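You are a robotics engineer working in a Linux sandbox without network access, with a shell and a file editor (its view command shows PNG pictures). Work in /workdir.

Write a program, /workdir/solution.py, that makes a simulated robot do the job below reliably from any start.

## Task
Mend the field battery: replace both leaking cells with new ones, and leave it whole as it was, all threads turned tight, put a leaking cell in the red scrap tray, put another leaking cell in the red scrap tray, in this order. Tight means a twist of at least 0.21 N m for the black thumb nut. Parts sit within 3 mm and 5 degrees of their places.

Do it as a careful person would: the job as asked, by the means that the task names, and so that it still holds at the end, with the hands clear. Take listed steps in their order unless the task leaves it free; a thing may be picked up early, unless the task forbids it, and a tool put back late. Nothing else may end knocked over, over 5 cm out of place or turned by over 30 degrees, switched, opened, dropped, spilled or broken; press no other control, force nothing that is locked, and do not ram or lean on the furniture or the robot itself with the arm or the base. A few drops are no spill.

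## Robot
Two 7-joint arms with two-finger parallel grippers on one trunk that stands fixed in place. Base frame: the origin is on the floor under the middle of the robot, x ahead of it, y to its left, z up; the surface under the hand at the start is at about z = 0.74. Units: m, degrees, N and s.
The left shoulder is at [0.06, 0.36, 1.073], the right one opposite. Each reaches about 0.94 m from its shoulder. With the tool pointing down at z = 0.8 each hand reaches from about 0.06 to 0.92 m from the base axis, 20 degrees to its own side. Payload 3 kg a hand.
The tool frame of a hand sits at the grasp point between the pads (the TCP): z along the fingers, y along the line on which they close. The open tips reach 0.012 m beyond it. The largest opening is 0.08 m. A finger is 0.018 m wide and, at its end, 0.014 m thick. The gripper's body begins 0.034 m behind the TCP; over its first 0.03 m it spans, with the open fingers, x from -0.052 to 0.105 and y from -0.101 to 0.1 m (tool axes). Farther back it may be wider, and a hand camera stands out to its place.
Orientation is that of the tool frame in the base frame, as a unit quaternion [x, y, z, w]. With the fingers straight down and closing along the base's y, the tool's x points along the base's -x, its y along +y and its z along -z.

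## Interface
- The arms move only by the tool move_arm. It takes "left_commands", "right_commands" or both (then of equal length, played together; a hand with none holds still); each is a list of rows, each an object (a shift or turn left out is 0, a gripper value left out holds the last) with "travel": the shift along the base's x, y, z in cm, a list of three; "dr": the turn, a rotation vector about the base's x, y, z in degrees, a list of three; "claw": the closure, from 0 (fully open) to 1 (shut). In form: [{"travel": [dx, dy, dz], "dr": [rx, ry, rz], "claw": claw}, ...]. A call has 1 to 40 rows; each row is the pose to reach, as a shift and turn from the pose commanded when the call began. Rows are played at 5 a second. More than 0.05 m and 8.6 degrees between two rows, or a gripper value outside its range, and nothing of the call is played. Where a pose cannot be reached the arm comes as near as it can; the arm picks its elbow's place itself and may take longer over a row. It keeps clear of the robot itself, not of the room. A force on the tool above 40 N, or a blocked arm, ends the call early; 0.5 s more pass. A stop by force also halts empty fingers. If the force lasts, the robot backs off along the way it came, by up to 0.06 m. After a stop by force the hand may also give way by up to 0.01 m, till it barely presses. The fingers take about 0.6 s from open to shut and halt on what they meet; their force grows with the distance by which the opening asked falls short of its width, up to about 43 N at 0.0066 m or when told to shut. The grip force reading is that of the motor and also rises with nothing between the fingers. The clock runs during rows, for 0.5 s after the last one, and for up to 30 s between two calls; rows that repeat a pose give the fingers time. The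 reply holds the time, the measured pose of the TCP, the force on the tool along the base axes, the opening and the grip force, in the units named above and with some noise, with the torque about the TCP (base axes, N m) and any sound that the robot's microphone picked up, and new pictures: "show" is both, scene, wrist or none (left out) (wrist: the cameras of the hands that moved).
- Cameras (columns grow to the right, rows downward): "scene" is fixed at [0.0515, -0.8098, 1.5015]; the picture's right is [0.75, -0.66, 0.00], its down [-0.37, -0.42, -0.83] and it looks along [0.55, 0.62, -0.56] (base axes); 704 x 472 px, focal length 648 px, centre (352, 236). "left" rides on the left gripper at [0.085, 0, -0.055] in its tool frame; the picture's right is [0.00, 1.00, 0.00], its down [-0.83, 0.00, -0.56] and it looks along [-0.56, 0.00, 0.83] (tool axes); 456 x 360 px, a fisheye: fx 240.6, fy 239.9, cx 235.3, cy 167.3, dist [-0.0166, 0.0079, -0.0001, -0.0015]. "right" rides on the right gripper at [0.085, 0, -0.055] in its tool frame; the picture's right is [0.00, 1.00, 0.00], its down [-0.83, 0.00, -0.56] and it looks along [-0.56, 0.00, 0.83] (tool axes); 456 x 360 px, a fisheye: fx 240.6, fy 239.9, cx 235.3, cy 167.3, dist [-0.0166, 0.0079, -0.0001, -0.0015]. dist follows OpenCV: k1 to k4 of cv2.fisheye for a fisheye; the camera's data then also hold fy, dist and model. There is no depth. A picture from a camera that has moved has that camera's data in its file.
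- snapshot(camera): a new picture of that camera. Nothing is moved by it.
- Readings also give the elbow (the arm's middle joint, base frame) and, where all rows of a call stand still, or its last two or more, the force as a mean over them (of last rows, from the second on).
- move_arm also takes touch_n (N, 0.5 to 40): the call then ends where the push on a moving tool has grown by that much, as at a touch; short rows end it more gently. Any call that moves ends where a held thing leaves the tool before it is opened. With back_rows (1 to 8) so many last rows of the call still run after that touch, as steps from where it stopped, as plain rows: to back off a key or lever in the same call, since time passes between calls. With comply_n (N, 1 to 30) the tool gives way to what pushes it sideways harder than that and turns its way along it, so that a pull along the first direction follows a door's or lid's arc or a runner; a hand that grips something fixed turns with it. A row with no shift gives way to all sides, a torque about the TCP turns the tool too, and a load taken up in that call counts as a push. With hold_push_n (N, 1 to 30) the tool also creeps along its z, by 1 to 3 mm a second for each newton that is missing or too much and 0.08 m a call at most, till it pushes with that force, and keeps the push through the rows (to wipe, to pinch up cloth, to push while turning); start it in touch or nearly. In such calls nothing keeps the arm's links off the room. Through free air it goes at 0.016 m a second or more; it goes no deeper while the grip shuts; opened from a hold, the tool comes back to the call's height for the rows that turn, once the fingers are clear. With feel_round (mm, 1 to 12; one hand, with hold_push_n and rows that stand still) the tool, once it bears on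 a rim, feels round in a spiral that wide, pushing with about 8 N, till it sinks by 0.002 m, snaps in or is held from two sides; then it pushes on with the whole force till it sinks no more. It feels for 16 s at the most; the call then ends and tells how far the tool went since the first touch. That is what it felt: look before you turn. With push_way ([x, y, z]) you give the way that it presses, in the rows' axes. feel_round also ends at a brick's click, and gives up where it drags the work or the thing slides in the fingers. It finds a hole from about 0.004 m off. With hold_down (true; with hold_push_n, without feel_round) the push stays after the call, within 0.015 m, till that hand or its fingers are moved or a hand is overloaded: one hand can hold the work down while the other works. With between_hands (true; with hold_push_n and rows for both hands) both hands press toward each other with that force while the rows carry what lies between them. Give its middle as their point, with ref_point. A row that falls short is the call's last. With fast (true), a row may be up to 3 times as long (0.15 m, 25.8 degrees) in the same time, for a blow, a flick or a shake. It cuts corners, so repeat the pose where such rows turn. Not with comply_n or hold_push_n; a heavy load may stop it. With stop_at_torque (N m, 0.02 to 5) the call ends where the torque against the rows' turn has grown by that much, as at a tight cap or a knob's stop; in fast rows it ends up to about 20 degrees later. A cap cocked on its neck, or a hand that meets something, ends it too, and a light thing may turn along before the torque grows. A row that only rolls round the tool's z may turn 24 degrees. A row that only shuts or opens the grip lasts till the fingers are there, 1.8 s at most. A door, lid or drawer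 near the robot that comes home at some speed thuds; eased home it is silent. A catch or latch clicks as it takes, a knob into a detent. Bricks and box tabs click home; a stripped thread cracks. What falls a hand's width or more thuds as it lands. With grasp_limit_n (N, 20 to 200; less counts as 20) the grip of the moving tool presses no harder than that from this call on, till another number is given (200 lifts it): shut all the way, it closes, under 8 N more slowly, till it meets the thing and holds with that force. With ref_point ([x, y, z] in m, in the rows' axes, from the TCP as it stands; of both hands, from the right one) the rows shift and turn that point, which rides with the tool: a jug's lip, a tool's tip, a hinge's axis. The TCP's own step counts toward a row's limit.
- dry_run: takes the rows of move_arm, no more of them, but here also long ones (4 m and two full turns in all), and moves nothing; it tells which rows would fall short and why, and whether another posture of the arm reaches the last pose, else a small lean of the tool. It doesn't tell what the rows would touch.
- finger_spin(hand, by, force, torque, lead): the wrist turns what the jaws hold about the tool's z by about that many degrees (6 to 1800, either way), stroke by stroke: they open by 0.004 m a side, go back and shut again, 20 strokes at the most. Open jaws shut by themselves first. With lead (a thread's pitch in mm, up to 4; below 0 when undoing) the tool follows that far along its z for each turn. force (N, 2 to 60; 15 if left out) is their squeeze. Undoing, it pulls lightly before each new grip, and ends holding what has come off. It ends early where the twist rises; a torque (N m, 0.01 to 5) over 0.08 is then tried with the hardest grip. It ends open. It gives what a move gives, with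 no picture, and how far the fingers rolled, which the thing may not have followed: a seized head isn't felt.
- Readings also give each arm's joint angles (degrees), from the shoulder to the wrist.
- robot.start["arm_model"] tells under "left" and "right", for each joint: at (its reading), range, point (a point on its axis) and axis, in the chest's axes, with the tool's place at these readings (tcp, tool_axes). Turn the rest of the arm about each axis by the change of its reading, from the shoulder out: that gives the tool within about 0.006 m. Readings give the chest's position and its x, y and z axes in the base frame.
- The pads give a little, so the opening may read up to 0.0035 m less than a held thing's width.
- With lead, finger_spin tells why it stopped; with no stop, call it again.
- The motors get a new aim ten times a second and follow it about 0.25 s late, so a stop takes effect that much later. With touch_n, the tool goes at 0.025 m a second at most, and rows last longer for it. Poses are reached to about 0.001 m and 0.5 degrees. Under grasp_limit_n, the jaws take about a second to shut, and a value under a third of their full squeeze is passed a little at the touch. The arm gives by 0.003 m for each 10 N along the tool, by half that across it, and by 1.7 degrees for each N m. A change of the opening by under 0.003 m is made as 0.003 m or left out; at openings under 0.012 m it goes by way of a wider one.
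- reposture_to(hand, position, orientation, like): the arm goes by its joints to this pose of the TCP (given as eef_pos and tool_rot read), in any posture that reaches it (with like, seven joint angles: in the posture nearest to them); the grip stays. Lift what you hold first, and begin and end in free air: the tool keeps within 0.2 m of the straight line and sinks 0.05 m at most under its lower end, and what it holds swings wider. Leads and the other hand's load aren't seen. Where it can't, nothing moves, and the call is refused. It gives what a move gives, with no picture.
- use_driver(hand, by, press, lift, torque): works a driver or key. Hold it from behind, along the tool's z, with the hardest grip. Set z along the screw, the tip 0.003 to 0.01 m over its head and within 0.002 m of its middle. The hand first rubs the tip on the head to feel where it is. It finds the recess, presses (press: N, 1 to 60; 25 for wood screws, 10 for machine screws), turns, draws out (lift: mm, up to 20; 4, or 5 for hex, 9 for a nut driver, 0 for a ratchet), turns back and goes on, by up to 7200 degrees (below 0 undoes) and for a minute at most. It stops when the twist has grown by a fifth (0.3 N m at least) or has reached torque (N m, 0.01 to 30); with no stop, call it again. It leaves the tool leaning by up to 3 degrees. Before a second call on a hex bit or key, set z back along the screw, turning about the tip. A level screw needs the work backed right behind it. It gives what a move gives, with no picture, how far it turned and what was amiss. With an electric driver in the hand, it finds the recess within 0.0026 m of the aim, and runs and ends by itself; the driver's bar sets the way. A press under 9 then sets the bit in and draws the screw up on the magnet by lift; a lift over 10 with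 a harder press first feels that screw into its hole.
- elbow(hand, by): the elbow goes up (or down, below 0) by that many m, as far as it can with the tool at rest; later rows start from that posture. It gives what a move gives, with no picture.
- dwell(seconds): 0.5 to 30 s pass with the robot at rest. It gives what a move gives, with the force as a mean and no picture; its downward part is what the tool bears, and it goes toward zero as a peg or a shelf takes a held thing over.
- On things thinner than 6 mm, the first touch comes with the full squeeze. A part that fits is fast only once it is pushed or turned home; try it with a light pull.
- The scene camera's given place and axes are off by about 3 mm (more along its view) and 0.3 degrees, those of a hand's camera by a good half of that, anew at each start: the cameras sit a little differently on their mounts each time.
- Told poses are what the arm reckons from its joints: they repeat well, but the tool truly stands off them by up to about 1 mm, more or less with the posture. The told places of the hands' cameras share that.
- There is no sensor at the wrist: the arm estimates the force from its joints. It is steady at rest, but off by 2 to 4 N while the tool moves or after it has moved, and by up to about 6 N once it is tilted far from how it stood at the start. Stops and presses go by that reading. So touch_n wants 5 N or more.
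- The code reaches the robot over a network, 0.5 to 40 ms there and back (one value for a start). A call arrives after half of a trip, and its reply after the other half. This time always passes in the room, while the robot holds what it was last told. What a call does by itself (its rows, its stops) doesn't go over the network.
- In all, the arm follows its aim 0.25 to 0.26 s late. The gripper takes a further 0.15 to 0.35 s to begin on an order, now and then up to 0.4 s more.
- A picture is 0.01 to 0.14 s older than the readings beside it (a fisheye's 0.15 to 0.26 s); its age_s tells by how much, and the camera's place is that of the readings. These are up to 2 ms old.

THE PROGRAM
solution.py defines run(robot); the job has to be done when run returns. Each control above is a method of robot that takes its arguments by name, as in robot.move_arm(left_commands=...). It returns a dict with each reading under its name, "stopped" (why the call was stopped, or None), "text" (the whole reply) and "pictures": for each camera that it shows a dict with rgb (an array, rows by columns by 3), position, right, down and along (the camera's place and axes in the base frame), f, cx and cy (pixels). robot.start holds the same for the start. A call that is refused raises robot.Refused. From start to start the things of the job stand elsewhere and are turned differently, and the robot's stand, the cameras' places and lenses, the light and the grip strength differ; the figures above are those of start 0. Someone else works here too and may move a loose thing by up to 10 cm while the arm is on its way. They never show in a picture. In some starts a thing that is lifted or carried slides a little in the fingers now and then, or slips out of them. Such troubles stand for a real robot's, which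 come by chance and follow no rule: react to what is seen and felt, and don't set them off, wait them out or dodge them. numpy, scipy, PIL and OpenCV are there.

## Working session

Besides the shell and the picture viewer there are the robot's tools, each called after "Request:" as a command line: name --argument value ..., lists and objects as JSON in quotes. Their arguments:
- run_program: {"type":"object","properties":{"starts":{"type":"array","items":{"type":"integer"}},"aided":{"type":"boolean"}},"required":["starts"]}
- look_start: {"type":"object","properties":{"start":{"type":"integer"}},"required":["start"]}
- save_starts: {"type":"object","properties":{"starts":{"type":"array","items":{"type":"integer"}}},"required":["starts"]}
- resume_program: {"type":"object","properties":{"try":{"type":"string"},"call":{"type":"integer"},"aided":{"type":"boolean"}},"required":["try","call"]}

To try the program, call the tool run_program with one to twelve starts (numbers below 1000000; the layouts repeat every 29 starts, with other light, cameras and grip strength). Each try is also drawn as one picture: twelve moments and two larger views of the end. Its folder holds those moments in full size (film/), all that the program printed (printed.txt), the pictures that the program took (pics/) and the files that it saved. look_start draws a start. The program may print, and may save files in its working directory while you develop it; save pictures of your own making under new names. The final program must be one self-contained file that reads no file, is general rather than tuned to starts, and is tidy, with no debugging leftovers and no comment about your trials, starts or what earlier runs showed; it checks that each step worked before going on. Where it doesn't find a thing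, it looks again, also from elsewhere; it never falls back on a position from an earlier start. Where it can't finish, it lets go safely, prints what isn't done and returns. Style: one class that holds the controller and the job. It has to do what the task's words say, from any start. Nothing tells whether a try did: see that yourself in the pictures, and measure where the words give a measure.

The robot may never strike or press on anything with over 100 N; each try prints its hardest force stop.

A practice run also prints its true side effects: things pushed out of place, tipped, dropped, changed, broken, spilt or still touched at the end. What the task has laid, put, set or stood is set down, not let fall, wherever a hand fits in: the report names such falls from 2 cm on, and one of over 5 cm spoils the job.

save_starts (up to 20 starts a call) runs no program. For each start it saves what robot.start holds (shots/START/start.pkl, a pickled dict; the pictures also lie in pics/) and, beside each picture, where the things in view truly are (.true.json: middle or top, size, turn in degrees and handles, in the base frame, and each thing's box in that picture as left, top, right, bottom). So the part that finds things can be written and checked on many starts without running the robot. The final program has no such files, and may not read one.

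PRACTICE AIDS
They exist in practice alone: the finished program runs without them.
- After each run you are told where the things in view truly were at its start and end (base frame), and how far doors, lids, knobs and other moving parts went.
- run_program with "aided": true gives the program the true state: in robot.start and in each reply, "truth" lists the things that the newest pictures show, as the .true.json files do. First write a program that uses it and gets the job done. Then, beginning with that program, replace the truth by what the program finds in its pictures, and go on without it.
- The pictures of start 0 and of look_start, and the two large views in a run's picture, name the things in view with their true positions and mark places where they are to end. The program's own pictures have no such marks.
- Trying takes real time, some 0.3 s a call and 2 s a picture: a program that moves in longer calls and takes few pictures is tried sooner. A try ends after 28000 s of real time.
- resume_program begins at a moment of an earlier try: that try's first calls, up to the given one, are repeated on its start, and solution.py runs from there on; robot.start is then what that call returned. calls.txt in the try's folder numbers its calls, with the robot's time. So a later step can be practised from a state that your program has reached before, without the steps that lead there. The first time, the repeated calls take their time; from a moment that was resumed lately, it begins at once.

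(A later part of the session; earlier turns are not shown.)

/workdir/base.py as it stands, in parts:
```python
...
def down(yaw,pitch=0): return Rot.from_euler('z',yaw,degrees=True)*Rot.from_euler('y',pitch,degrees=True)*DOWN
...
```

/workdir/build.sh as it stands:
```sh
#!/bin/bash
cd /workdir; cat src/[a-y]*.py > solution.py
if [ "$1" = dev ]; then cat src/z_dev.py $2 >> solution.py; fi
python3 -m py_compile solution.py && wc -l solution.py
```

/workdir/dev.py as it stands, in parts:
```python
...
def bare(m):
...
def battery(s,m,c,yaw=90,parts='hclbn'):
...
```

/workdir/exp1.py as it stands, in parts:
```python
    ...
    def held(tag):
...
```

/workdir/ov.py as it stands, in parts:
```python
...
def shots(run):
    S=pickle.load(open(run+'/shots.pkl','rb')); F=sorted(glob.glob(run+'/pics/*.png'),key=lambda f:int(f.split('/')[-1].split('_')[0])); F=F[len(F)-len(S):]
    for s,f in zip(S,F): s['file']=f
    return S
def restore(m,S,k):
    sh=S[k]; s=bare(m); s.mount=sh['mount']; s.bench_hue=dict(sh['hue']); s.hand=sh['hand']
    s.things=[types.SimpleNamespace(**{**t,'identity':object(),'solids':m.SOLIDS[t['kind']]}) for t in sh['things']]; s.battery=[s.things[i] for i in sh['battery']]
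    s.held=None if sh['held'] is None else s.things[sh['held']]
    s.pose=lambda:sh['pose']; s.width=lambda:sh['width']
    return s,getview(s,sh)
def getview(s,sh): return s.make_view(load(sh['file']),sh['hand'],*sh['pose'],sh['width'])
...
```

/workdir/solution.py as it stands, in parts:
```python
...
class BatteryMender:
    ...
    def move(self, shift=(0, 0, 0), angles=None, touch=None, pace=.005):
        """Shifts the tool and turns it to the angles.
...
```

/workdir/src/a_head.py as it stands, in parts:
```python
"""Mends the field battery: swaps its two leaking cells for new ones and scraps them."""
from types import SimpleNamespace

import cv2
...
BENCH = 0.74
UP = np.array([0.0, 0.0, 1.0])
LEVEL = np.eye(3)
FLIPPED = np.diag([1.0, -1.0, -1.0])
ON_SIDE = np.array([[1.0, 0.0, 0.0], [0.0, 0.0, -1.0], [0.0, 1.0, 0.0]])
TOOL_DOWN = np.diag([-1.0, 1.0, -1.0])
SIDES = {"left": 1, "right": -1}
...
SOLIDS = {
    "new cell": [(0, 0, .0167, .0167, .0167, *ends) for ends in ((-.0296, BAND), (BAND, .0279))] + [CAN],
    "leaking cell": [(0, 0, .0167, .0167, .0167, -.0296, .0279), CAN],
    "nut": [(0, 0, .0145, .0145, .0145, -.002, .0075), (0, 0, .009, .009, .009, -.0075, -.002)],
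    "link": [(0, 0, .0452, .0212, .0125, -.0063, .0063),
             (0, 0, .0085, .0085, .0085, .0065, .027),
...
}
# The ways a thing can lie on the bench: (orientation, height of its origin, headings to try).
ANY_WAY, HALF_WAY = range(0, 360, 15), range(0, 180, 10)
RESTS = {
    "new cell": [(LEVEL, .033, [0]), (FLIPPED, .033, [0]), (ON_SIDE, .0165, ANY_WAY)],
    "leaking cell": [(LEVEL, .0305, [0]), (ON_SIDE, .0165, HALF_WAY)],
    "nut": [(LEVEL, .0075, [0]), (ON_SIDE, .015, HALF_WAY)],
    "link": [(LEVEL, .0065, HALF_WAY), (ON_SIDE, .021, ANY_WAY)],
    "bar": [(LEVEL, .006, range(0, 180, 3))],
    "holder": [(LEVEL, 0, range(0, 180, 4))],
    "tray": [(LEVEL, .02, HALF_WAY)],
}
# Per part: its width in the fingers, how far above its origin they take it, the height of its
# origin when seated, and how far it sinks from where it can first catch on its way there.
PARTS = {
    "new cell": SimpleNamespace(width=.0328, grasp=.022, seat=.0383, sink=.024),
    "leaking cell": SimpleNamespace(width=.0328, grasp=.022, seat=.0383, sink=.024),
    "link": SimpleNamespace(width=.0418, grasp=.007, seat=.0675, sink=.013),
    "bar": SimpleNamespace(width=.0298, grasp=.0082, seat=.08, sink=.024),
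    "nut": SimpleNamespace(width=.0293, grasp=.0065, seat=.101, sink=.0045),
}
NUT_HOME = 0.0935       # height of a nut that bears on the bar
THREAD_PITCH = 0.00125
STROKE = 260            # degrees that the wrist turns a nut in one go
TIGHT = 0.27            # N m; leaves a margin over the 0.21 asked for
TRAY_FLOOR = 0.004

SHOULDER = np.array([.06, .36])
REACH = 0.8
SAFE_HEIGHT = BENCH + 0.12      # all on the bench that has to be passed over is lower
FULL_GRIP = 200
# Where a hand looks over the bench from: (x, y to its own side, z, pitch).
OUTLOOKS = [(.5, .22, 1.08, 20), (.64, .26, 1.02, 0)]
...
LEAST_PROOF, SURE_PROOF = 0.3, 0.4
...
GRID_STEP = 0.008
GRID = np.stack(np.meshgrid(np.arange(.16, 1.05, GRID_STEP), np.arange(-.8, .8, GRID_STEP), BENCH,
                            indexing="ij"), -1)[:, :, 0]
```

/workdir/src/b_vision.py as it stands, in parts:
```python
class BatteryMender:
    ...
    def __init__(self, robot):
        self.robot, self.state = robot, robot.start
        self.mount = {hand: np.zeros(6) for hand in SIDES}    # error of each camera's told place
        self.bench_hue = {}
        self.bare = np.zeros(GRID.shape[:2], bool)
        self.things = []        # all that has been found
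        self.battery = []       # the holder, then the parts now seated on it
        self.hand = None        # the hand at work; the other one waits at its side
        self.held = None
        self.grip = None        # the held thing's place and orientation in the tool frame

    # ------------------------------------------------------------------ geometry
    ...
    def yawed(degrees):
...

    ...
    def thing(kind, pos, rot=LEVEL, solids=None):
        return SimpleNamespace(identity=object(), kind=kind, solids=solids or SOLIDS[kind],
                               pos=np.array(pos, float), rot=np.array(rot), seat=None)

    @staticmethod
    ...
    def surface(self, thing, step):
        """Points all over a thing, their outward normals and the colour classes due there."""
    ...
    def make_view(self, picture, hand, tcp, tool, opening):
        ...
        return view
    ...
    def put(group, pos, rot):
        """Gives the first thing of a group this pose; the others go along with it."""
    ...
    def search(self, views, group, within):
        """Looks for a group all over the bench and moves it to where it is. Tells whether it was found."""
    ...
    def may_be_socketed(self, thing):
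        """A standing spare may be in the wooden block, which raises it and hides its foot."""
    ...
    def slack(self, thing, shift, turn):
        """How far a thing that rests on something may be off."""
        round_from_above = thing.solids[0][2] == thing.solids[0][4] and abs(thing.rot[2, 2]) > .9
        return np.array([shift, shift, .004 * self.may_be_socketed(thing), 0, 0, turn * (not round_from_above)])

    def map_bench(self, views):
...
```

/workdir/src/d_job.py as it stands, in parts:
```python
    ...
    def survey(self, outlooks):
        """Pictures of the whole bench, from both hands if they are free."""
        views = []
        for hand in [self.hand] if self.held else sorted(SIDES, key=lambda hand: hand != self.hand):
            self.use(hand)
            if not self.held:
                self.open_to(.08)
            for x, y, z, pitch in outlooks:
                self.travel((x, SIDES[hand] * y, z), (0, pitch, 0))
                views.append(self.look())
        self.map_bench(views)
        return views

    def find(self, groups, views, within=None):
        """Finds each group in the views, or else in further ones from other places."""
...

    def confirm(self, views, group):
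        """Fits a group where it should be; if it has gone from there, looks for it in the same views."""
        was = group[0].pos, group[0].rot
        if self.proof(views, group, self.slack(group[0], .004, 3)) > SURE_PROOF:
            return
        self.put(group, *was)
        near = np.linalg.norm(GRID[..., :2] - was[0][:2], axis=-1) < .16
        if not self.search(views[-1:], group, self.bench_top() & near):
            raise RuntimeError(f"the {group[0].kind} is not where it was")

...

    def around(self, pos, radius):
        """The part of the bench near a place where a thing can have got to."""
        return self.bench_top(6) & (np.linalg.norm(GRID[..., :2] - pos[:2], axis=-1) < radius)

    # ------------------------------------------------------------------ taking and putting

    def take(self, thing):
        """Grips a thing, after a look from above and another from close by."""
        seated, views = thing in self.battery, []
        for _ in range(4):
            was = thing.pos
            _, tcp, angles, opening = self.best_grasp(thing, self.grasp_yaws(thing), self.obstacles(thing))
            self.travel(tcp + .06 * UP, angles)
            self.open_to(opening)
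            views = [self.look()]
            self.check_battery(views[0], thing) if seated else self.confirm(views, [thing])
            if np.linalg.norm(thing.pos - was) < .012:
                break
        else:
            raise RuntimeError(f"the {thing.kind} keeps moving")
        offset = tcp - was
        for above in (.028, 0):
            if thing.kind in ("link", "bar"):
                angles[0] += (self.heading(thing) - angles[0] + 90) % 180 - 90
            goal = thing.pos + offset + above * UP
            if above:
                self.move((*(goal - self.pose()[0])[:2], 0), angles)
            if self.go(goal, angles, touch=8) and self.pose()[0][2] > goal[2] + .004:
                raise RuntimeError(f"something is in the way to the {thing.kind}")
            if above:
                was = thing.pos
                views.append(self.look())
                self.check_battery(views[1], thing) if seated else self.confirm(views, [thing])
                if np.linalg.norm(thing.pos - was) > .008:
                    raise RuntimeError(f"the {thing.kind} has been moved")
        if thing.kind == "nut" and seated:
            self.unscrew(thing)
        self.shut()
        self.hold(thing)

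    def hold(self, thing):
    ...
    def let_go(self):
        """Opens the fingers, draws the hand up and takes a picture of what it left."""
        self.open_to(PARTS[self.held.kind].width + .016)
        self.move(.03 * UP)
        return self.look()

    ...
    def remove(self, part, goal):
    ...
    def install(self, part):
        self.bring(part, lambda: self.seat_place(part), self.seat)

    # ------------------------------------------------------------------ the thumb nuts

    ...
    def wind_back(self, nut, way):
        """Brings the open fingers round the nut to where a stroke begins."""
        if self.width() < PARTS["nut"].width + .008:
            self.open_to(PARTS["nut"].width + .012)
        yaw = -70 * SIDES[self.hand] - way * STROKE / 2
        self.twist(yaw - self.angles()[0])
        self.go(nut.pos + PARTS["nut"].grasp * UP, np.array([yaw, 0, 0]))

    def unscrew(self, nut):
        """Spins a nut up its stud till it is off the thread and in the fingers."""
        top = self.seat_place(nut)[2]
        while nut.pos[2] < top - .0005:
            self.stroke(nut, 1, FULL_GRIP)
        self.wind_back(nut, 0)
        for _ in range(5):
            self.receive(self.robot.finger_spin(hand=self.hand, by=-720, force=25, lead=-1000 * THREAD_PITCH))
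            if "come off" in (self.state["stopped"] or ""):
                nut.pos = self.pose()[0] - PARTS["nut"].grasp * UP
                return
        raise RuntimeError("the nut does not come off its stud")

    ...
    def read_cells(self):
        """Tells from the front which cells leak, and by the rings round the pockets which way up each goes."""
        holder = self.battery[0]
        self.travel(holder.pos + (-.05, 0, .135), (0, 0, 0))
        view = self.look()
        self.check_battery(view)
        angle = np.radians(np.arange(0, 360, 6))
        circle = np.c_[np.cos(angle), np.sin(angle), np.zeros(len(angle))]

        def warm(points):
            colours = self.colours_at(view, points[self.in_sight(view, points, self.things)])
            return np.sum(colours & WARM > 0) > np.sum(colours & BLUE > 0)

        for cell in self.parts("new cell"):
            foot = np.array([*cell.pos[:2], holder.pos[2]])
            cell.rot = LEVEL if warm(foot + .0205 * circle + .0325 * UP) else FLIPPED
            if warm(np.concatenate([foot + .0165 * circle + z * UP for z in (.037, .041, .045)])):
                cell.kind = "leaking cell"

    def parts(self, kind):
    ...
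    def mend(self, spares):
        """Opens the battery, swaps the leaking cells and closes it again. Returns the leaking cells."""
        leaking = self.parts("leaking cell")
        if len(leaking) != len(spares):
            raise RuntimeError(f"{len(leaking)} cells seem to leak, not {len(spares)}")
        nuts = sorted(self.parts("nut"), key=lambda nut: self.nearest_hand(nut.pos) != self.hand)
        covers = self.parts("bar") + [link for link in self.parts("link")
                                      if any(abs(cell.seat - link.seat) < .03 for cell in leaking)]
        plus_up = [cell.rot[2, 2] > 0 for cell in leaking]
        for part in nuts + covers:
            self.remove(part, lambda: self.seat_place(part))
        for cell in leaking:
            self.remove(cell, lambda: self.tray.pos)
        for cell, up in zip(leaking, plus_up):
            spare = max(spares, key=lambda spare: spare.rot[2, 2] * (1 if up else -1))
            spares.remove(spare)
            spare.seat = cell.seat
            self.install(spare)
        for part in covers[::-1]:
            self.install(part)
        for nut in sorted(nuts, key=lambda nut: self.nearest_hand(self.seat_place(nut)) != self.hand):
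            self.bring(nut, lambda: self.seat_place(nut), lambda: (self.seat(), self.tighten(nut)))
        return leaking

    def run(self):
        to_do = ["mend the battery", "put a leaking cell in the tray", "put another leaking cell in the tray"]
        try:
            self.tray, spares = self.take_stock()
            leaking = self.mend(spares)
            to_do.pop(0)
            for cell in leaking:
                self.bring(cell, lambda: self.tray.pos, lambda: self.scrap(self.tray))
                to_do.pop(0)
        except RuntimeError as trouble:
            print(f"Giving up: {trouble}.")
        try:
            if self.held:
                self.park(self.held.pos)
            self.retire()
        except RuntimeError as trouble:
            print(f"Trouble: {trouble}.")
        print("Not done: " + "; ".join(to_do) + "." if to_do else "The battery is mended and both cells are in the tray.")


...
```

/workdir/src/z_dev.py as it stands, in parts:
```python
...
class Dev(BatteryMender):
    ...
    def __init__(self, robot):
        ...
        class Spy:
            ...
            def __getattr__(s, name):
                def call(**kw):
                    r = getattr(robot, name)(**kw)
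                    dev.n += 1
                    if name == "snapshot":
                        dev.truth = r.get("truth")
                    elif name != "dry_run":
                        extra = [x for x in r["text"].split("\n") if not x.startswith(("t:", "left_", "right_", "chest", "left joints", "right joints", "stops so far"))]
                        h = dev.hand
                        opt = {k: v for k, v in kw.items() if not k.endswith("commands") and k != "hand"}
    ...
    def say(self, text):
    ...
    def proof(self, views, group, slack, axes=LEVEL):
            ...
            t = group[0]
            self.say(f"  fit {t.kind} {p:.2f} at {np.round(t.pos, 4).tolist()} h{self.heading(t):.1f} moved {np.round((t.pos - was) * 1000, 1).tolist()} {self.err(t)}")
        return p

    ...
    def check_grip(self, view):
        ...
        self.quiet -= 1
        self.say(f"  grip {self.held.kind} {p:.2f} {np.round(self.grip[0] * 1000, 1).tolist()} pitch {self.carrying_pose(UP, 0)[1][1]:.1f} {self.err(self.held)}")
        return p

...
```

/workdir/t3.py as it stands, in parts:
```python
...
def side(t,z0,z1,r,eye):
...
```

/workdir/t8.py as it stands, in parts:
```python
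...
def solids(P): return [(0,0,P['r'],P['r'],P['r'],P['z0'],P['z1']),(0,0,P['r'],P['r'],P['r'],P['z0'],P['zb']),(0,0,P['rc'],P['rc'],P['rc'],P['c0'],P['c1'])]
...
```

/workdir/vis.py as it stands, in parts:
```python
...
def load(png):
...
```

```bash
cd /workdir && cp -r src src_018 && cat > src/c_motion.py <<'EOF'
    # ------------------------------------------------------------------ moving the hand at work

    def pose(self):
        return (np.array(self.state[self.hand + "_eef_pos"]),
                Rotation.from_quat(self.state[self.hand + "_tool_rot"]).as_matrix())

    def angles(self):
        """The tool's yaw, pitch and roll from straight down; the wrist joint tells the yaw's full turns."""
        angles = Rotation.from_matrix(self.pose()[1] @ TOOL_DOWN).as_euler("ZYX", degrees=True)
        wrist = SIDES[self.hand] * (self.state[self.hand + "_joint angles"][6] - 20)
        angles[0] += 360 * round((wrist - angles[0]) / 360)
        return angles

    @staticmethod
    def tool(angles):
        return Rotation.from_euler("ZYX", angles, degrees=True).as_matrix() @ TOOL_DOWN

    def width(self):
        return self.state[self.hand + "_grip_width"]

    def ask(self, control, **arguments):
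        try:
            return getattr(self.robot, control)(**arguments)
        except self.robot.Refused as refusal:
            raise RuntimeError(f"{control} was refused: {refusal}") from None

    def receive(self, reply):
        """Takes in a reply, and notices if the held thing has gone."""
        self.state = reply
        if self.held:
            thing, (tcp, tool) = self.held, self.pose()
            thing.pos, thing.rot = tcp + tool @ self.grip.pos, tool @ self.grip.rot
            if self.width() < self.grip.width - .008 or "held thing" in (reply["stopped"] or ""):
                self.held, thing.astray = None, True
                raise RuntimeError(f"the {thing.kind} slipped out of the fingers")

    def play(self, rows, **options):
        self.receive(self.ask("move_arm", **{self.hand + "_commands": rows}, **options))
        return self.state["stopped"]

    def rows(self, shift, swing, count):
        """Even steps that shift the tool and change its angles."""
        start, tool = self.angles(), self.pose()[1]
        return [{"travel": (shift * 100 * k / count).tolist(),
                 "dr": Rotation.from_matrix(self.tool(start + swing * k / count) @ tool.T)
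                               .as_rotvec(degrees=True).tolist()} for k in range(1, count + 1)]

    def go(self, pos, angles=None, touch=None, pace=.005):
        """Moves the tool to a pose. With touch (N) it goes by pace a row, and tells whether it met something."""
        shift, swing = pos - self.pose()[0], np.zeros(3) if angles is None else angles - self.angles()
        count = int(max(np.linalg.norm(shift) / (pace if touch else .04), np.linalg.norm(swing) / 8)) + 1
        if count >= MOST_ROWS:
            return self.go(pos - shift / 2, self.angles() + swing / 2, touch, pace) or self.go(pos, angles, touch, pace)
        rows = self.rows(shift, swing, count)
        if touch:
            return bool(self.play(rows, touch_n=touch))
        if self.play(rows + rows[-1:]):
            raise RuntimeError(f"the {self.hand} arm was stopped: {self.state['stopped']}")
        return False

    def lift(self, height, **options):
        return self.go(self.pose()[0] + height * UP, **options)

    def twist(self, degrees, rise=0.0):
        """Rolls the downward tool about its own axis, anticlockwise seen from above."""
        count = int(abs(degrees) / 22) + 1
        rows = [{"travel": [0, 0, 100 * rise * k / count], "dr": [0, 0, degrees * k / count]}
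                for k in range(1, count + 1)]
        if self.play(rows):
            raise RuntimeError(f"the {self.hand} wrist was stopped: {self.state['stopped']}")

    def open_to(self, opening):
        self.held = None
        self.play([{"claw": float(np.clip(1 - opening / OPEN, 0, 1))}])

    def shut(self, force=FULL_GRIP):
        self.play([{"claw": 1.0}], grasp_limit_n=force)

    def passing_height(self, pitch=0):
        """The TCP's height at which the hand and what it holds pass over everything on the way to a pitch."""
        points = GRIPPER_CORNERS
        if self.held:
            points = np.r_[points, self.grip.points]
        return SAFE_HEIGHT + self.depth(points, np.linspace(self.angles()[1], pitch, 9)).max()

    def rise(self, pitch=0):
        lack = self.passing_height(pitch) - self.pose()[0][2]
        if lack > .002:
            self.lift(lack)

    def travel(self, pos, angles):
        """Goes over everything to above a place, no lower than it is."""
        self.rise(angles[1])
        self.go(np.array([pos[0], pos[1], max(pos[2], self.passing_height(angles[1]))]), np.array(angles, float))

    def can_reach(self, pos, angles):
        """Whether the arm can travel to above a pose and go down to it."""
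        tcp = self.pose()[0]
        above = np.array([pos[0], pos[1], self.passing_height(angles[1])])
        rows = self.rows(above - tcp, angles - self.angles(), 12)
        rows.append({**rows[-1], "travel": (100 * (pos - tcp)).tolist()})
        return "fall short" not in self.ask("dry_run", **{self.hand + "_commands": rows})["text"]

    def retire(self):
        self.travel((.38, SIDES[self.hand] * .48, 1.02), (0, 0, 0))

    def use(self, hand):
        if self.hand not in (None, hand):
            self.retire()
        self.hand = hand

    def look(self):
        picture = self.ask("snapshot", camera=self.hand)["pictures"][self.hand]
        return self.make_view(picture, self.hand, *self.pose(), self.width())

    # ------------------------------------------------------------------ choosing hands, grasps and places

    @staticmethod
    def stretch(hand, pos):
        return np.linalg.norm(pos[..., :2] - SHOULDER * (1, SIDES[hand]), axis=-1)

    def nearest_hand(self, *places):
        return min(SIDES, key=lambda hand: max(self.stretch(hand, place) for place in places))

    @staticmethod
    def heading(direction):
        return np.degrees(np.arctan2(direction[1], direction[0]))

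    def yaws(self, heading=0.0, period=15, span=STROKE):
        """The yaws within a span of the wrist that lie a whole number of periods from a heading."""
        yaws = heading % period + np.arange(-360, 360, period)
        return yaws[np.abs(yaws - WRIST_MIDDLE[self.hand]) <= span / 2]

    def across_battery(self):
        """The yaw at which the fingers close across the battery, the camera on the hand's own side."""
        return self.yaws(self.heading(self.battery[0].rot[:, 0]), 180, 180)[0]

    def bench_top(self, gaps=14):
        """The bench as mapped, with the gaps filled that things standing on it leave."""
        return ndimage.binary_closing(np.pad(self.bare, 20), iterations=gaps)[20:-20, 20:-20]

    def obstacles(self, but):
        """Points on the known things, and on a slope over what else keeps the bench from being seen."""
        depth = ndimage.distance_transform_edt(~self.bare) * GRID_STEP
        enclosed, behind = self.bench_top(), GRID[..., 0] > self.battery[0].pos[0] + .1
        height = np.minimum(1.4 * depth, np.where(enclosed, .033, .3))
        unknown = (GRID + height[..., None] * UP)[(depth > .015) & (depth < .2) & (enclosed | behind)]
        return np.concatenate([unknown] + [self.surface(thing, .006)[0] for thing in self.things if thing is not but])

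    def clearance(self, obstacles, tcp, angles, opening):
        """The least gap between the obstacles and the hand at a pose."""
        points = (obstacles[np.linalg.norm(obstacles[:, :2] - tcp[:2], axis=1) < .25] - tcp) @ self.tool(angles)
        points[:, 1] = np.abs(points[:, 1])
        half = opening / 2
        boxes = np.array([[(-.054, -1, -1), (.054, .102, -.035)],
                          [(0, -1, -1), (.106, .045, -.037)],
                          [(-.013, half + .004, -1), (.013, half + .042, -.008)],
                          [(-.01, half, -1), (.01, half + .016, .012)]])
        gaps = np.maximum(boxes[:, None, 0] - points, points - boxes[:, None, 1]).max(-1)
        return gaps.min(initial=1.0)

    @staticmethod
    def depth(points, pitches):
        """How far points of the tool frame reach below the TCP at each pitch."""
        angle = np.radians(pitches)
        return (np.outer(points[:, 2], np.cos(angle)) - np.outer(points[:, 0], np.sin(angle))).max(0)

    def grip_on(self, thing, points, tcp, tool, width):
        """How a thing with these surface points sits in a hand, and how that hand best sets it down.

        pitch brings it as nearly the right way up as the gripper's bulk allows; tilt is what is left.
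        """
        grip = SimpleNamespace(pos=(thing.pos - tcp) @ tool, rot=tool.T @ thing.rot, width=width,
                               points=(points - tcp) @ tool)
        pitches = np.arange(-45, 62, .25)
        upright = -self.depth(grip.rot[None, :, 2], pitches)
        tilts = np.degrees(np.arccos(np.clip(upright * thing.way_up if thing.way_up else abs(upright), -1, 1)))
        blocked = self.depth(GRIPPER_CORNERS[:2], pitches) > self.depth(grip.points, pitches)
        best = np.argmin(tilts + .02 * abs(pitches) + 360 * blocked)
        grip.pitch, grip.tilt = pitches[best], tilts[best]
        grip.ready = abs(grip.pitch) < 10 and grip.tilt < 6
        return grip

    def pinches(self, thing):
        """The ways to pinch a thing as it lies: (point, yaws, width)."""
        part, axis = PARTS[thing.kind], thing.rot[:, 2]
        top = thing.pos + part.grasp * axis * np.sign(axis[2])
        if thing in self.battery and thing.kind != "nut":
            return [(top, [self.across_battery()], part.width)]
        if self.round_from_above(thing):
            return [(top, self.yaws(), part.width)]
        if thing.kind in ("link", "bar") and abs(thing.rot[2, 1]) < .7:
            return [(top, self.yaws(self.heading(thing.rot[:, 0]), 180), part.width)]
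        return [(thing.pos + along * axis + .002 * UP, self.yaws(self.heading(axis) + turn, 180, 350), width)
                for along, turn, width in part.lying]

    def choose_grasp(self, thing):
        """The best grasp within reach: one with room for the hand that lets the thing be carried upright."""
        obstacles, points, now = self.obstacles(thing), self.surface(thing, .006)[0], self.angles()[0]
        obstacles = obstacles[np.linalg.norm(obstacles - thing.pos, axis=1) < .25]
        choices = []
        for pitch in sorted(range(-40, 50, 5), key=abs):
            for point, yaws, width in self.pinches(thing):
                for yaw, (higher, spare) in product(yaws, ((0, .024), (0, .012), (.004, .024))):
                    tcp, angles, opening = point + higher * UP, np.array([yaw, pitch, 0]), min(width + spare, OPEN)
                    if tcp[2] - self.depth(GRIPPER_CORNERS, pitch)[0] < BENCH:
                        continue
                    gap = self.clearance(obstacles, tcp, angles, opening)
                    grip = self.grip_on(thing, points, tcp, self.tool(angles), width)
                    merit = (min(gap, .025) + 20 * min(gap, .002) + .02 * grip.ready - 5e-4 * max(grip.tilt, 4)
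                             - 3e-5 * abs(yaw - now) - 4e-5 * abs(yaw - WRIST_MIDDLE[self.hand])
                             - 1e-4 * (abs(pitch) + abs(grip.pitch)) - .004 * (spare < .02) - 2 * higher)
                    choices.append(SimpleNamespace(merit=merit, tcp=tcp, angles=angles, opening=opening,
                                                   width=width, easy=grip.ready and gap > .004))
            if thing in self.battery or any(choice.easy for choice in choices):
                break
        tried = set()
        for choice in sorted(choices, key=lambda choice: -choice.merit):
            way = choice.angles[0], choice.angles[1] // 20
            if way not in tried and len(tried) < 16 and self.can_reach(choice.tcp, choice.angles):
                return choice
            tried.add(way)
        raise RuntimeError(f"the {thing.kind} is out of reach")

    def carrying_pose(self, pos, yaw):
        """The tool's place and angles that hold the held thing at a place, as upright as can be."""
        angles = np.array([yaw, self.grip.pitch, 0])
        return pos - self.tool(angles) @ self.grip.pos, angles

    def landing_pose(self, spot, yaw):
        """The same for the held thing just touching a level surface at a spot."""
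        tcp, angles = self.carrying_pose(spot, yaw)
        tcp[2] = spot[2] + self.depth(self.grip.points, angles[1])[0]
        return tcp, angles

    def landing_yaw(self, spot, yaws, obstacles, room):
        """Of these yaws, the handiest at which the hand has room to set its load down at a spot, if any."""
        now, choices = self.angles()[0], []
        for yaw in yaws:
            gap = self.clearance(obstacles, *self.landing_pose(spot, yaw), self.grip.width + .024)
            if gap > room:
                choices.append((3e-5 * abs(yaw - now) + 4e-5 * abs(yaw - WRIST_MIDDLE[self.hand]) - min(gap, .025), yaw))
        return next((yaw for _, yaw in sorted(choices) if self.can_reach(*self.landing_pose(spot, yaw))), None)

    def parking_spot(self, goal):
        """The nearest bare place for the held thing that leaves room to take every loose thing again."""
        thing = self.held
        room = ndimage.distance_transform_edt(self.bare) * GRID_STEP
        inland = ndimage.distance_transform_edt(self.bench_top()) * GRID_STEP
        obstacles, holder = self.obstacles(thing), self.battery[0]
        others = cKDTree(np.concatenate([self.surface(t, .01)[0] for t in self.things if t is not thing]
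                                        + self.shunned)[:, :2])
        footprint = (self.surface(thing, .02)[0] - thing.pos)[:, :2]
        low = [t for t in self.things if t.kind in ("nut", "link", "bar") and t not in self.battery + [thing]]
        spots = GRID[::2, ::2][self.bare[::2, ::2]]
        spots = spots[np.maximum(self.stretch(self.hand, spots), self.stretch(self.nearest_hand(goal), spots)) < .72]
        way = np.linalg.norm((spots - thing.pos)[:, :2], axis=1) + np.linalg.norm((spots - goal)[:, :2], axis=1)
        spots = spots[np.argsort(way + .3 * (spots[:, 0] > holder.pos[0] - .08))]
        tall = "cell" in thing.kind
        yaws = [self.angles()[0]] if thing.kind in ("link", "bar") and self.grip.ready else self.yaws(period=45)
        for ease in (1, .75, .5):
            for spot in spots:
                rim = spot[:2] + footprint
                cells = tuple(np.rint((rim - GRID[0, 0, :2]) / GRID_STEP).astype(int).clip(0, np.array(room.shape) - 1).T)
                if (room[cells].min() < .03 * ease or inland[cells].min() < .09 * ease
                        or others.query(rim)[0].min() < (.07 if tall else .045) * ease
                        or tall and any(np.linalg.norm((t.pos - spot)[:2]) < .12 + .03 * ease for t in low)):
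                    continue
                yaw = self.landing_yaw(spot, yaws, obstacles, .02 * ease)
                if yaw is not None:
                    return spot, yaw
        raise RuntimeError(f"there is no room to put the {thing.kind} down")

EOF
python3 - <<'EOF'
p='/workdir/src/a_head.py'; s=open(p).read()
s=s.replace("from types import SimpleNamespace\n","from itertools import product\nfrom types import SimpleNamespace\n")
old=s[s.index("# The ways a thing can lie"):s.index("NUT_HOME =")]
new='''# The ways a thing can lie on the bench: (orientation, height of its origin, headings to try).
ANY_WAY, HALF_WAY = range(0, 360, 15), range(0, 180, 10)
RESTS = {
    "new cell": [(LEVEL, .033, [0]), (FLIPPED, .033, [0]), (ON_SIDE, .0165, ANY_WAY)],
    "leaking cell": [(LEVEL, .0305, [0]), (FLIPPED, .0305, [0]), (ON_SIDE, .0165, HALF_WAY)],
    "nut": [(LEVEL, .0075, [0]), (FLIPPED, .0075, [0]), (ON_SIDE, .0148, ANY_WAY)],
    "link": [(LEVEL, .0065, HALF_WAY), (ON_SIDE, .021, ANY_WAY)],
    "bar": [(LEVEL, .006, range(0, 180, 3))],
    "holder": [(LEVEL, 0, range(0, 180, 4))],
    "tray": [(LEVEL, .02, HALF_WAY)],
}
# Per part: its width in the fingers, how far above its origin they take it, the height of its
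# origin when seated, how far it sinks from where it can first catch on its way there, and the
# pinches for when it lies on its side: (how far along its axis, yaw from that axis, width).
CELL = SimpleNamespace(width=.0328, grasp=.022, seat=.0383, sink=.024,
                       lying=[(along, 0, .0328) for along in (-.014, 0, .014)] + [(0, 90, .0605)])
PARTS = {
    "new cell": CELL,
    "leaking cell": CELL,
    "link": SimpleNamespace(width=.0418, grasp=.007, seat=.0675, sink=.013, lying=[(.019, 0, .017)]),
    "bar": SimpleNamespace(width=.0298, grasp=.0082, seat=.08, sink=.024, lying=[(0, 90, .012)]),
    "nut": SimpleNamespace(width=.0293, grasp=.0065, seat=.101, sink=.0045, lying=[(.003, 0, .0293)]),
}
'''
s=s.replace(old,new)
s=s.replace('''FULL_GRIP = 200
''','''WRIST_MIDDLE = {"left": -70, "right": 70}       # the yaw in the middle of each wrist's range
# What of the gripper comes lowest as it pitches, in the tool frame: the body's edges, then the fingertips.
GRIPPER_CORNERS = np.array([(-.054, 0, -.032), (.107, 0, -.032), (-.009, 0, .0125), (.009, 0, .0125)])
OPEN = 0.08
FULL_GRIP = 200
MOST_ROWS = 40
''')
open(p,'w').write(s)

p='/workdir/src/b_vision.py'; s=open(p).read()
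s=s.replace('''        self.grip = None        # the held thing's place and orientation in the tool frame
''','''        self.grip = None        # how the held thing sits in the fingers
        self.shunned = []       # spots where setting a thing down went wrong
''')
s=s.replace('''        return SimpleNamespace(identity=object(), kind=kind, solids=solids or SOLIDS[kind],
                               pos=np.array(pos, float), rot=np.array(rot), seat=None)
''','''        """seat is a part's place along the battery, way_up the sign of its z there (0: either will do).
        A thing is astray from a fall till it has been seen from close by.
        """
        return SimpleNamespace(identity=object(), kind=kind, solids=solids or SOLIDS[kind],
                               pos=np.array(pos, float), rot=np.array(rot),
                               seat=None, way_up=int(kind in ("nut", "link")), astray=False)

    @staticmethod
    def round_from_above(thing):
        return thing.solids[0][2] == thing.solids[0][4] and abs(thing.rot[2, 2]) > .98
''')
s=s.replace('''        round_from_above = thing.solids[0][2] == thing.solids[0][4] and abs(thing.rot[2, 2]) > .9
        return np.array([shift, shift, .004 * self.may_be_socketed(thing), 0, 0, turn * (not round_from_above)])''','''        return np.array([shift, shift, .004 * self.may_be_socketed(thing), 0, 0,
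                         turn * (not self.round_from_above(thing))])''')
open(p,'w').write(s)

p='/workdir/src/d_job.py'; s=open(p).read()
old=s[s.index('    def confirm(self, views, group):'):s.index('    # ------------------------------------------------------------------ the thumb nuts')]
new='''    def around(self, pos, radius):
        """The part of the bench near a place where a thing can have got to."""
        return self.bench_top(6) & (np.linalg.norm(GRID[..., :2] - pos[:2], axis=-1) < radius)

    def confirm(self, views, group):
        """Fits a group where it should be; if it has gone from there, looks for it in the newest view."""
        lead = group[0]
        was = lead.pos, lead.rot
        if lead.astray and self.search(views, group, self.around(was[0], .05)):
            return
        if self.proof(views, group, self.slack(lead, .004, 3)) > SURE_PROOF:
            return
        self.put(group, *was)
        near = np.linalg.norm(GRID[..., :2] - was[0][:2], axis=-1) < .16
        if not self.search(views[-1:], group, self.bench_top() & near):
            raise RuntimeError(f"the {lead.kind} is not where it was")

    def check_battery(self, view, *parts):
        """Fits the battery as a whole, then the given parts, which have some play, one by one."""
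        self.confirm([view], self.battery)
        for part in parts:
            if self.proof([view], [part], self.slack(part, .001, .7)) < LEAST_PROOF:
                raise RuntimeError(f"the {part.kind} is not in its place")

    def note_grip(self, thing, width):
        self.held, self.grip = thing, self.grip_on(thing, self.surface(thing, .004)[0], *self.pose(), width)

    def check_grip(self, view):
        """Measures how the held thing sits in the fingers, for it may have slid or swung."""
        thing, axes = self.held, self.yawed(self.angles()[0])
        pos, rot, fits = thing.pos, thing.rot, []
        for swing, slid in product((0, 3), (0, .004, .008, .012)):
            self.put([thing], pos - slid * UP, rot)
            proof = self.proof([view], [thing], np.array([.0003, .0003, .003, 0, swing, .2]), axes)
            fits.append((proof - 5 * slid - .02 * swing, thing.pos, thing.rot))
        proof, thing.pos, thing.rot = max(fits, key=lambda fit: fit[0])
        self.note_grip(thing, self.grip.width)
        return proof

    def recover(self, thing):
        """After a trouble: frees the hand and finds out where everything is now."""
        if self.held:
            self.rise()
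            self.park(thing.pos)
        self.open_to(max(self.width(), PARTS[thing.kind].width + .016))
        self.rise()
        views = self.survey(OUTLOOKS)
        lost = []
        for group in [self.battery] + [[t] for t in self.things if t not in self.battery]:
            was = group[0].pos, group[0].rot
            if group[0].astray or self.proof(views, group, self.slack(group[0], .003, 3)) < LEAST_PROOF:
                self.put(group, *was)
                lost.append(group)
        for group in lost:
            if group[0] is not thing:
                self.search(views, group, self.around(group[0].pos, .16))
        if [thing] in lost:
            thing.astray = True
            self.find([[thing]], views, self.around(thing.pos, .6))

    # ------------------------------------------------------------------ taking and putting

    def stays(self, thing, views, limit):
        """Fits a thing to the views, and tells whether it lies about as it was thought to."""
        pos, rot = thing.pos, thing.rot
        if thing in self.battery:
            self.check_battery(views[-1], thing)
        else:
            self.confirm(views, [thing])
        turned = 0 if self.round_from_above(thing) else np.linalg.norm(thing.rot[:, 0] - rot[:, 0])
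        return np.linalg.norm(thing.pos - pos) < limit and max(turned, np.linalg.norm(thing.rot[:, 2] - rot[:, 2])) < .25

    def take(self, thing):
        """Grips a thing, after a look from above and another from close by."""
        def approach(above):
            turn = 0 if self.round_from_above(thing) else self.heading((thing.rot @ rot.T)[:, 0])
            goal = thing.pos + self.yawed(turn) @ (grasp.tcp - pos) + above * UP
            angles = grasp.angles + (turn, 0, 0)
            if above:
                self.go(np.array([*goal[:2], self.pose()[0][2]]), angles)
            if self.go(goal, angles, touch=8) and self.pose()[0][2] > goal[2] + .004:
                raise RuntimeError(f"something is in the way to the {thing.kind}")

        for _ in range(5):
            self.rise()
            grasp, pos, rot = self.choose_grasp(thing), thing.pos, thing.rot
            self.travel(grasp.tcp + .06 * UP, grasp.angles)
            self.open_to(grasp.opening)
            views = [self.look()]
            if self.stays(thing, views, .012):
                approach(.028)
                if self.stays(thing, views + [self.look()], .006):
                    break
        else:
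            raise RuntimeError(f"the {thing.kind} keeps moving")
        approach(0)
        if thing.kind == "nut" and thing in self.battery:
            self.unscrew(thing)
        self.shut()
        self.hold(thing, grasp.width)

    def hold(self, thing, width):
        """Checks that the shut fingers hold the thing, notes how, and lifts it."""
        if abs(self.width() - width) > .004:
            raise RuntimeError(f"the fingers missed the {thing.kind}")
        tcp, tool = self.pose()
        thing.pos = thing.pos - tool[:, 1] * ((thing.pos - tcp) @ tool[:, 1])
        self.proof([self.look()], [thing], np.array([.0005, .0003, .0005, 0, 0, .3]), self.yawed(self.angles()[0]))
        thing.astray = False
        self.note_grip(thing, width)
        if thing in self.battery:
            self.battery.remove(thing)
        if self.lift(PARTS[thing.kind].sink + .004, touch=25):
            raise RuntimeError(f"the {thing.kind} does not come free")
        self.rise()

    def let_go(self):
        """Opens the fingers, draws the hand up and takes a picture of what it left."""
        self.open_to(self.grip.width + .016)
        self.lift(.03)
        return self.look()

    def set_down(self, spot, yaw):
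        """Lowers the held thing till it rests on a level surface at a spot, and lets go."""
        thing = self.held
        self.travel(*self.landing_pose(spot, yaw))
        self.check_grip(self.look())
        tcp, angles = self.landing_pose(spot, yaw)
        touched = self.go(tcp + .008 * UP, angles, touch=8) or self.lift(-.022, touch=6, pace=.0015)
        if not touched or self.pose()[0][2] > tcp[2] + .015:
            self.shunned.append(spot[None])
            raise RuntimeError(f"the {thing.kind} does not come to rest where it should")
        thing.astray = self.grip.tilt > 10
        self.settle(thing, spot[2])
        self.confirm([self.let_go()], [thing])

    def settle(self, thing, floor):
        """Notes that a thing comes to rest on a level surface in the way that is nearest to how it is held."""
        rest = min(RESTS[thing.kind], key=lambda rest: abs(rest[0][2, 2] - thing.rot[2, 2]))[0]
        flat = 2 if abs(rest[2, 2]) < .5 else 0
        thing.rot = self.yawed(self.heading(thing.rot[:, flat]) - self.heading(rest[:, flat])) @ rest
        thing.pos = thing.pos + (floor - self.surface(thing, .004)[0][:, 2].min()) * UP

    def park(self, goal):
        self.set_down(*self.parking_spot(goal))

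    def seat_place(self, thing):
        """Where a part belongs; a link belongs midway over its two cells."""
        holder = self.battery[0]
        place = holder.pos + holder.rot @ (thing.seat, 0, PARTS[thing.kind].seat)
        cells = [t.pos for t in self.battery if "cell" in t.kind and abs(t.seat - thing.seat) < .03]
        if thing.kind == "link":
            place[:2] = np.mean(cells + [place], 0)[:2]
        return place

    def seat(self):
        """Puts the held part in its place on the battery."""
        thing = self.held
        part, across = PARTS[thing.kind], self.battery[0].rot[:, 1]
        aside = -.05 * across * np.sign(across[0]) * (thing.kind == "bar")    # the bar hides what is right below it

        def aim(above, off=0):
            yaw = self.across_battery()
            if thing.kind in ("link", "bar"):
                yaw -= (self.heading(thing.rot[:, 0]) - self.angles()[0] + 90) % 180 - 90
            return self.carrying_pose(self.seat_place(thing) + above * UP + off, yaw)

        def check():
            view = self.look()
            self.check_grip(view)
            self.check_battery(view)
            if not self.grip.ready:
                raise RuntimeError(f"the {thing.kind} has swung in the fingers")

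        def gap():
            return thing.pos[2] - self.seat_place(thing)[2]

        self.travel(*aim(0, aside))
        check()
        self.travel(*aim(0, aside))
        for attempt in range(4):
            if self.go(*aim(part.sink + .006, aside), touch=8) and gap() > part.sink + .012:
                raise RuntimeError(f"something is in the way of the {thing.kind}")
            check()
            self.go(*aim(part.sink + .005), touch=8)
            self.lift(-part.sink - .01, touch=6, pace=.002)
            if gap() > .0025 and attempt and thing.kind != "bar":
                self.play([{}] * 3, hold_push_n=8, feel_round=3)
            if gap() < .0025:
                break
            self.lift(part.sink + .006 - gap())
        else:
            raise RuntimeError(f"the {thing.kind} does not go into its place")
        self.settle(thing, BENCH)
        thing.pos = self.seat_place(thing)
        self.battery.append(thing)
        self.check_battery(self.let_go(), thing)

    def scrap(self, tray):
        """Stands the held cell in the tray, clear of its walls and of what is in it."""
        thing = self.held
        yaw = self.angles()[0]
        for _ in range(3):
            was = tray.pos
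            self.travel(tray.pos + self.yawed(yaw) @ (.05, 0, .18), (yaw, 0, 0))
            self.confirm([self.look()], [tray])
            if np.linalg.norm(tray.pos - was) < .02:
                break
        inside = [t.pos for t in self.things if t.kind == "leaking cell" and t is not thing and self.in_tray(t, tray)]
        spots = [tray.pos + tray.rot @ (x, 0, TRAY_FLOOR) for x in (-.027, .027)]
        spot = max(spots, key=lambda spot: min([np.linalg.norm(spot - pos) for pos in inside], default=1))
        yaw = self.landing_yaw(spot, self.yaws(), self.obstacles(thing), -.004)
        if yaw is None:
            raise RuntimeError("there is no room for the hand over the tray")
        self.set_down(spot, yaw)
        if not self.in_tray(thing, tray):
            raise RuntimeError("the leaking cell is not in the tray")

    @staticmethod
    def in_tray(thing, tray):
        return bool((np.abs((thing.pos - tray.pos) @ tray.rot) < (.052, .042, .03)).all())

    def bring(self, thing, goal, deliver=None):
        """Takes a thing and delivers it, or else parks it upright on its way to where goal tells.

        A thing that has fallen over, or lies where only the other hand reaches, is parked first.
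        After each trouble it finds out where everything is and tries again.
        """
        troubled = False
        for _ in range(10):
            try:
                if troubled:
                    self.recover(thing)
                troubled, hand = False, self.nearest_hand(thing.pos, goal())
                direct = max(self.stretch(hand, thing.pos), self.stretch(hand, goal())) < REACH
                self.use(hand if direct else self.nearest_hand(thing.pos))
                self.take(thing)
                if deliver and direct and self.grip.ready:
                    return deliver()
                self.park(goal())
                if not deliver and abs(thing.rot[2, 2]) > .9:
                    return None
            except RuntimeError as trouble:
                print(f"Trouble: {trouble}.")
                troubled = True
        raise RuntimeError(f"the {thing.kind} could not be put in place")

    def install(self, part):
        self.bring(part, lambda: self.seat_place(part), self.seat)

'''
s=s.replace(old,new)
s=s.replace('self.open_to(.08)','self.open_to(OPEN)')
s=s.replace('yaw = -70 * SIDES[self.hand] - way * STROKE / 2','yaw = WRIST_MIDDLE[self.hand] - way * STROKE / 2')
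s=s.replace('self.receive(self.robot.finger_spin(hand=self.hand,','self.receive(self.ask("finger_spin", hand=self.hand,')
s=s.replace('self.move(.03 * UP)','self.lift(.03)')
s=s.replace('self.remove(part, lambda','self.bring(part, lambda').replace('self.remove(cell, lambda','self.bring(cell, lambda')
s=s.replace('''        plus_up = [cell.rot[2, 2] > 0 for cell in leaking]
''','''        ways_up = [np.sign(cell.rot[2, 2]) for cell in leaking]
''').replace('''        for cell, up in zip(leaking, plus_up):
            spare = max(spares, key=lambda spare: spare.rot[2, 2] * (1 if up else -1))
            spares.remove(spare)
            spare.seat = cell.seat
''','''        for cell, way_up in zip(leaking, ways_up):
            spare = max(spares, key=lambda spare: spare.rot[2, 2] * way_up)
            spares.remove(spare)
            spare.seat, spare.way_up = cell.seat, way_up
''').replace('''                cell.kind = "leaking cell"
''','''                cell.kind, cell.solids = "leaking cell", SOLIDS["leaking cell"]
''')
open(p,'w').write(s)
p='/workdir/src/a_head.py'; s=open(p).read()
s=s.replace("TRAY_FLOOR = 0.004","TRAY_FLOOR = -0.016     # from the tray's origin")
open(p,'w').write(s)
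p='/workdir/src/z_dev.py'; s=open(p).read()
s=s.replace("h{self.heading(t):.1f}","h{self.heading(t.rot[:, 0]):.1f} up {t.rot[2, 2]:.1f}")
s=s.replace("{np.round(self.grip[0] * 1000, 1).tolist()} pitch {self.carrying_pose(UP, 0)[1][1]:.1f}","{np.round(self.grip.pos * 1000, 1).tolist()} pitch {self.grip.pitch:.1f} tilt {self.grip.tilt:.1f}")
s=s.replace('''                    elif name != "dry_run":''','''                    elif name == "dry_run":
                        if "short" in r["text"]: dev.say("  dry " + r["text"][:150])
                    else:''')
s=s.replace('''    def run(self):''','''    def choose_grasp(self, thing):
        t0 = time.process_time(); g = super().choose_grasp(thing)
        self.say(f"  grasp {np.round((g.tcp - thing.pos) * 1000).tolist()} {np.round(g.angles).tolist()} w{g.width} o{g.opening:.3f} easy {g.easy} merit {g.merit:.3f} {time.process_time() - t0:.1f}s")
        return g

    def run(self):''')
open(p,'w').write(s)
p='/workdir/ov.py'; s=open(p).read()
s=s.replace("types.SimpleNamespace(**{**t,","types.SimpleNamespace(**{'way_up':0,'astray':False,**t,")
s=s.replace("    return s,getview(s,sh)","    s.angles=lambda:Rot.from_matrix(sh['pose'][1]@m.TOOL_DOWN).as_euler('ZYX',degrees=True); s.grip=types.SimpleNamespace(width=sh['width']); s.shunned=[]; s.bare=np.load(sh['run']+'/bare.npy')\n    return s,getview(s,sh)")
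s=s.replace("s['file']=f","s['file']=f; s['run']=run")
open(p,'w').write(s)
EOF
./build.sh dev; grep -n "self.move(" src/*.py; python3 -m pyflakes solution.py 2>&1 | head; python3 t7.py runs/018_start{2,8,9} | grep -v "^   [78]_start"
```

```text
1293 solution.py
python3.13: No module named pyflakes
('bar+', 'high')
   mean [-0.8 -0.   0.1] sd [0.7 0.8 0.4] batt [ 0.3  0.2 -0.2]
('bar+', 'low')
   mean [ 0.6  0.1 -0.5] sd [0.6 0.6 0.6] batt [ 0.1  0.1 -0.2]
('link+', 'high')
   mean [-0.3  1.   0.1] sd [0.4 0.2 0.3] batt [-0.6 -0.2 -0.2]
('link+', 'low')
   mean [-0.1  0.2  0.8] sd [0.2 0.5 0.4] batt [-0.8  0.  -0.2]
('new cell+', 'high')
   mean [ 2.1 -0.1 -1. ] sd [0.5 0.5 0.2] batt [ 0.1  0.  -0.2]
('new cell+', 'low')
   mean [ 2.4 -0.  -1.8] sd [0.5 0.3 0.3] batt [-0.2  0.  -0.2]
('new cell-', 'high')
   mean [ 1.4 -0.5 -1. ] sd [0.7 0.4 0.6] batt [ 0.1  0.3 -0.2]
('new cell-', 'low')
   mean [ 1.4 -0.1 -0.8] sd [0.5 0.4 0.3] batt [ 0.4  0.2 -0.2]
('nut+', 'high')
   mean [-0.5 -0.7  0.4] sd [0.5 1.  0.4] batt [-0.1  0.9 -0.2]
('nut+', 'low')
   mean [-0.9 -0.5  0.3] sd [0.8 1.2 0.3] batt [ 0.1  0.8 -0.2]
```

```bash
cd /workdir && python3 - <<'EOF'
p='/workdir/src/d_job.py'; s=open(p).read()
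s=s.replace('''        rest = min(RESTS[thing.kind], key=lambda rest: abs(rest[0][2, 2] - thing.rot[2, 2]))[0]
''','''        rest, height, _ = min(RESTS[thing.kind], key=lambda rest: abs(rest[0][2, 2] - thing.rot[2, 2]))
''').replace('''        thing.pos = thing.pos + (floor - self.surface(thing, .004)[0][:, 2].min()) * UP
''','''        thing.pos = np.array([*thing.pos[:2], floor + height])
''')
open(p,'w').write(s)
EOF
./build.sh dev; cat > sm.py <<'EOF'
# python3 sm.py 020 : one line per run with troubles and seat attempts
import sys,glob,re
for d in sorted(glob.glob(f'runs/{sys.argv[1]}_start*'),key=lambda d:int(d.split('start')[1])):
    try: L=open(d+'/log.txt').read().split('\n')
    except FileNotFoundError: continue
    out=[]; cur=None; att=[]
    for l in L:
        w=l.split()
        if len(w)>1 and not l.split(' ',1)[1].startswith('  '):
            cur=None
            if w[1]=='seat': cur=[w[2][0]+w[-2][1].upper(),0]; att.append(cur)
            if w[1]=='!!' and w[2]!='recover:' and (not out or not out[-1].startswith(w[0]+' !!')): out.append(' '.join(w)[:90])
            if w[1]=='search' and out: out.append('     '+' '.join(w)[:120])
            if w[1].startswith('Trace'): out.append('CRASH')
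        elif cur and "'touch_n': 6" in l: cur[1]+=1
        if 'passed its limit' in l: out.append(w[0]+' FORCE STOP')
    print(d[5:],' '.join(f'{a}{b}' for a,b in att))
    for o in out[:int(sys.argv[2]) if len(sys.argv)>2 else 8]: print('    ',o)
EOF
python3 sm.py 018 3
```

```text
1293 solution.py
018_start2 nR2 nR2 lL1 bR4 bL1 nL1 nR2
     192 FORCE STOP
     359 !! seat: the bar does not go into its place
018_start7 
     209 !! park: the leaking cell slipped out of the fingers
          221 search leaking cell True [0.4598, 0.4244, 0.7565] up -0.0 err [-1.2, 0.4, -0.5] tilt 90 1.1s
     229 !! take: something is in the way to the leaking cell
018_start8 nR2 nR2 nR2 lL1 bR2 nR2 nL2
     263 !! seat: the new cell is not in its place
     283 !! take: the new cell is not in its place
     392 !! take: the bar slipped out of the fingers
018_start9 nR1 nR2 lL1 bL1 nL1 nR2
```

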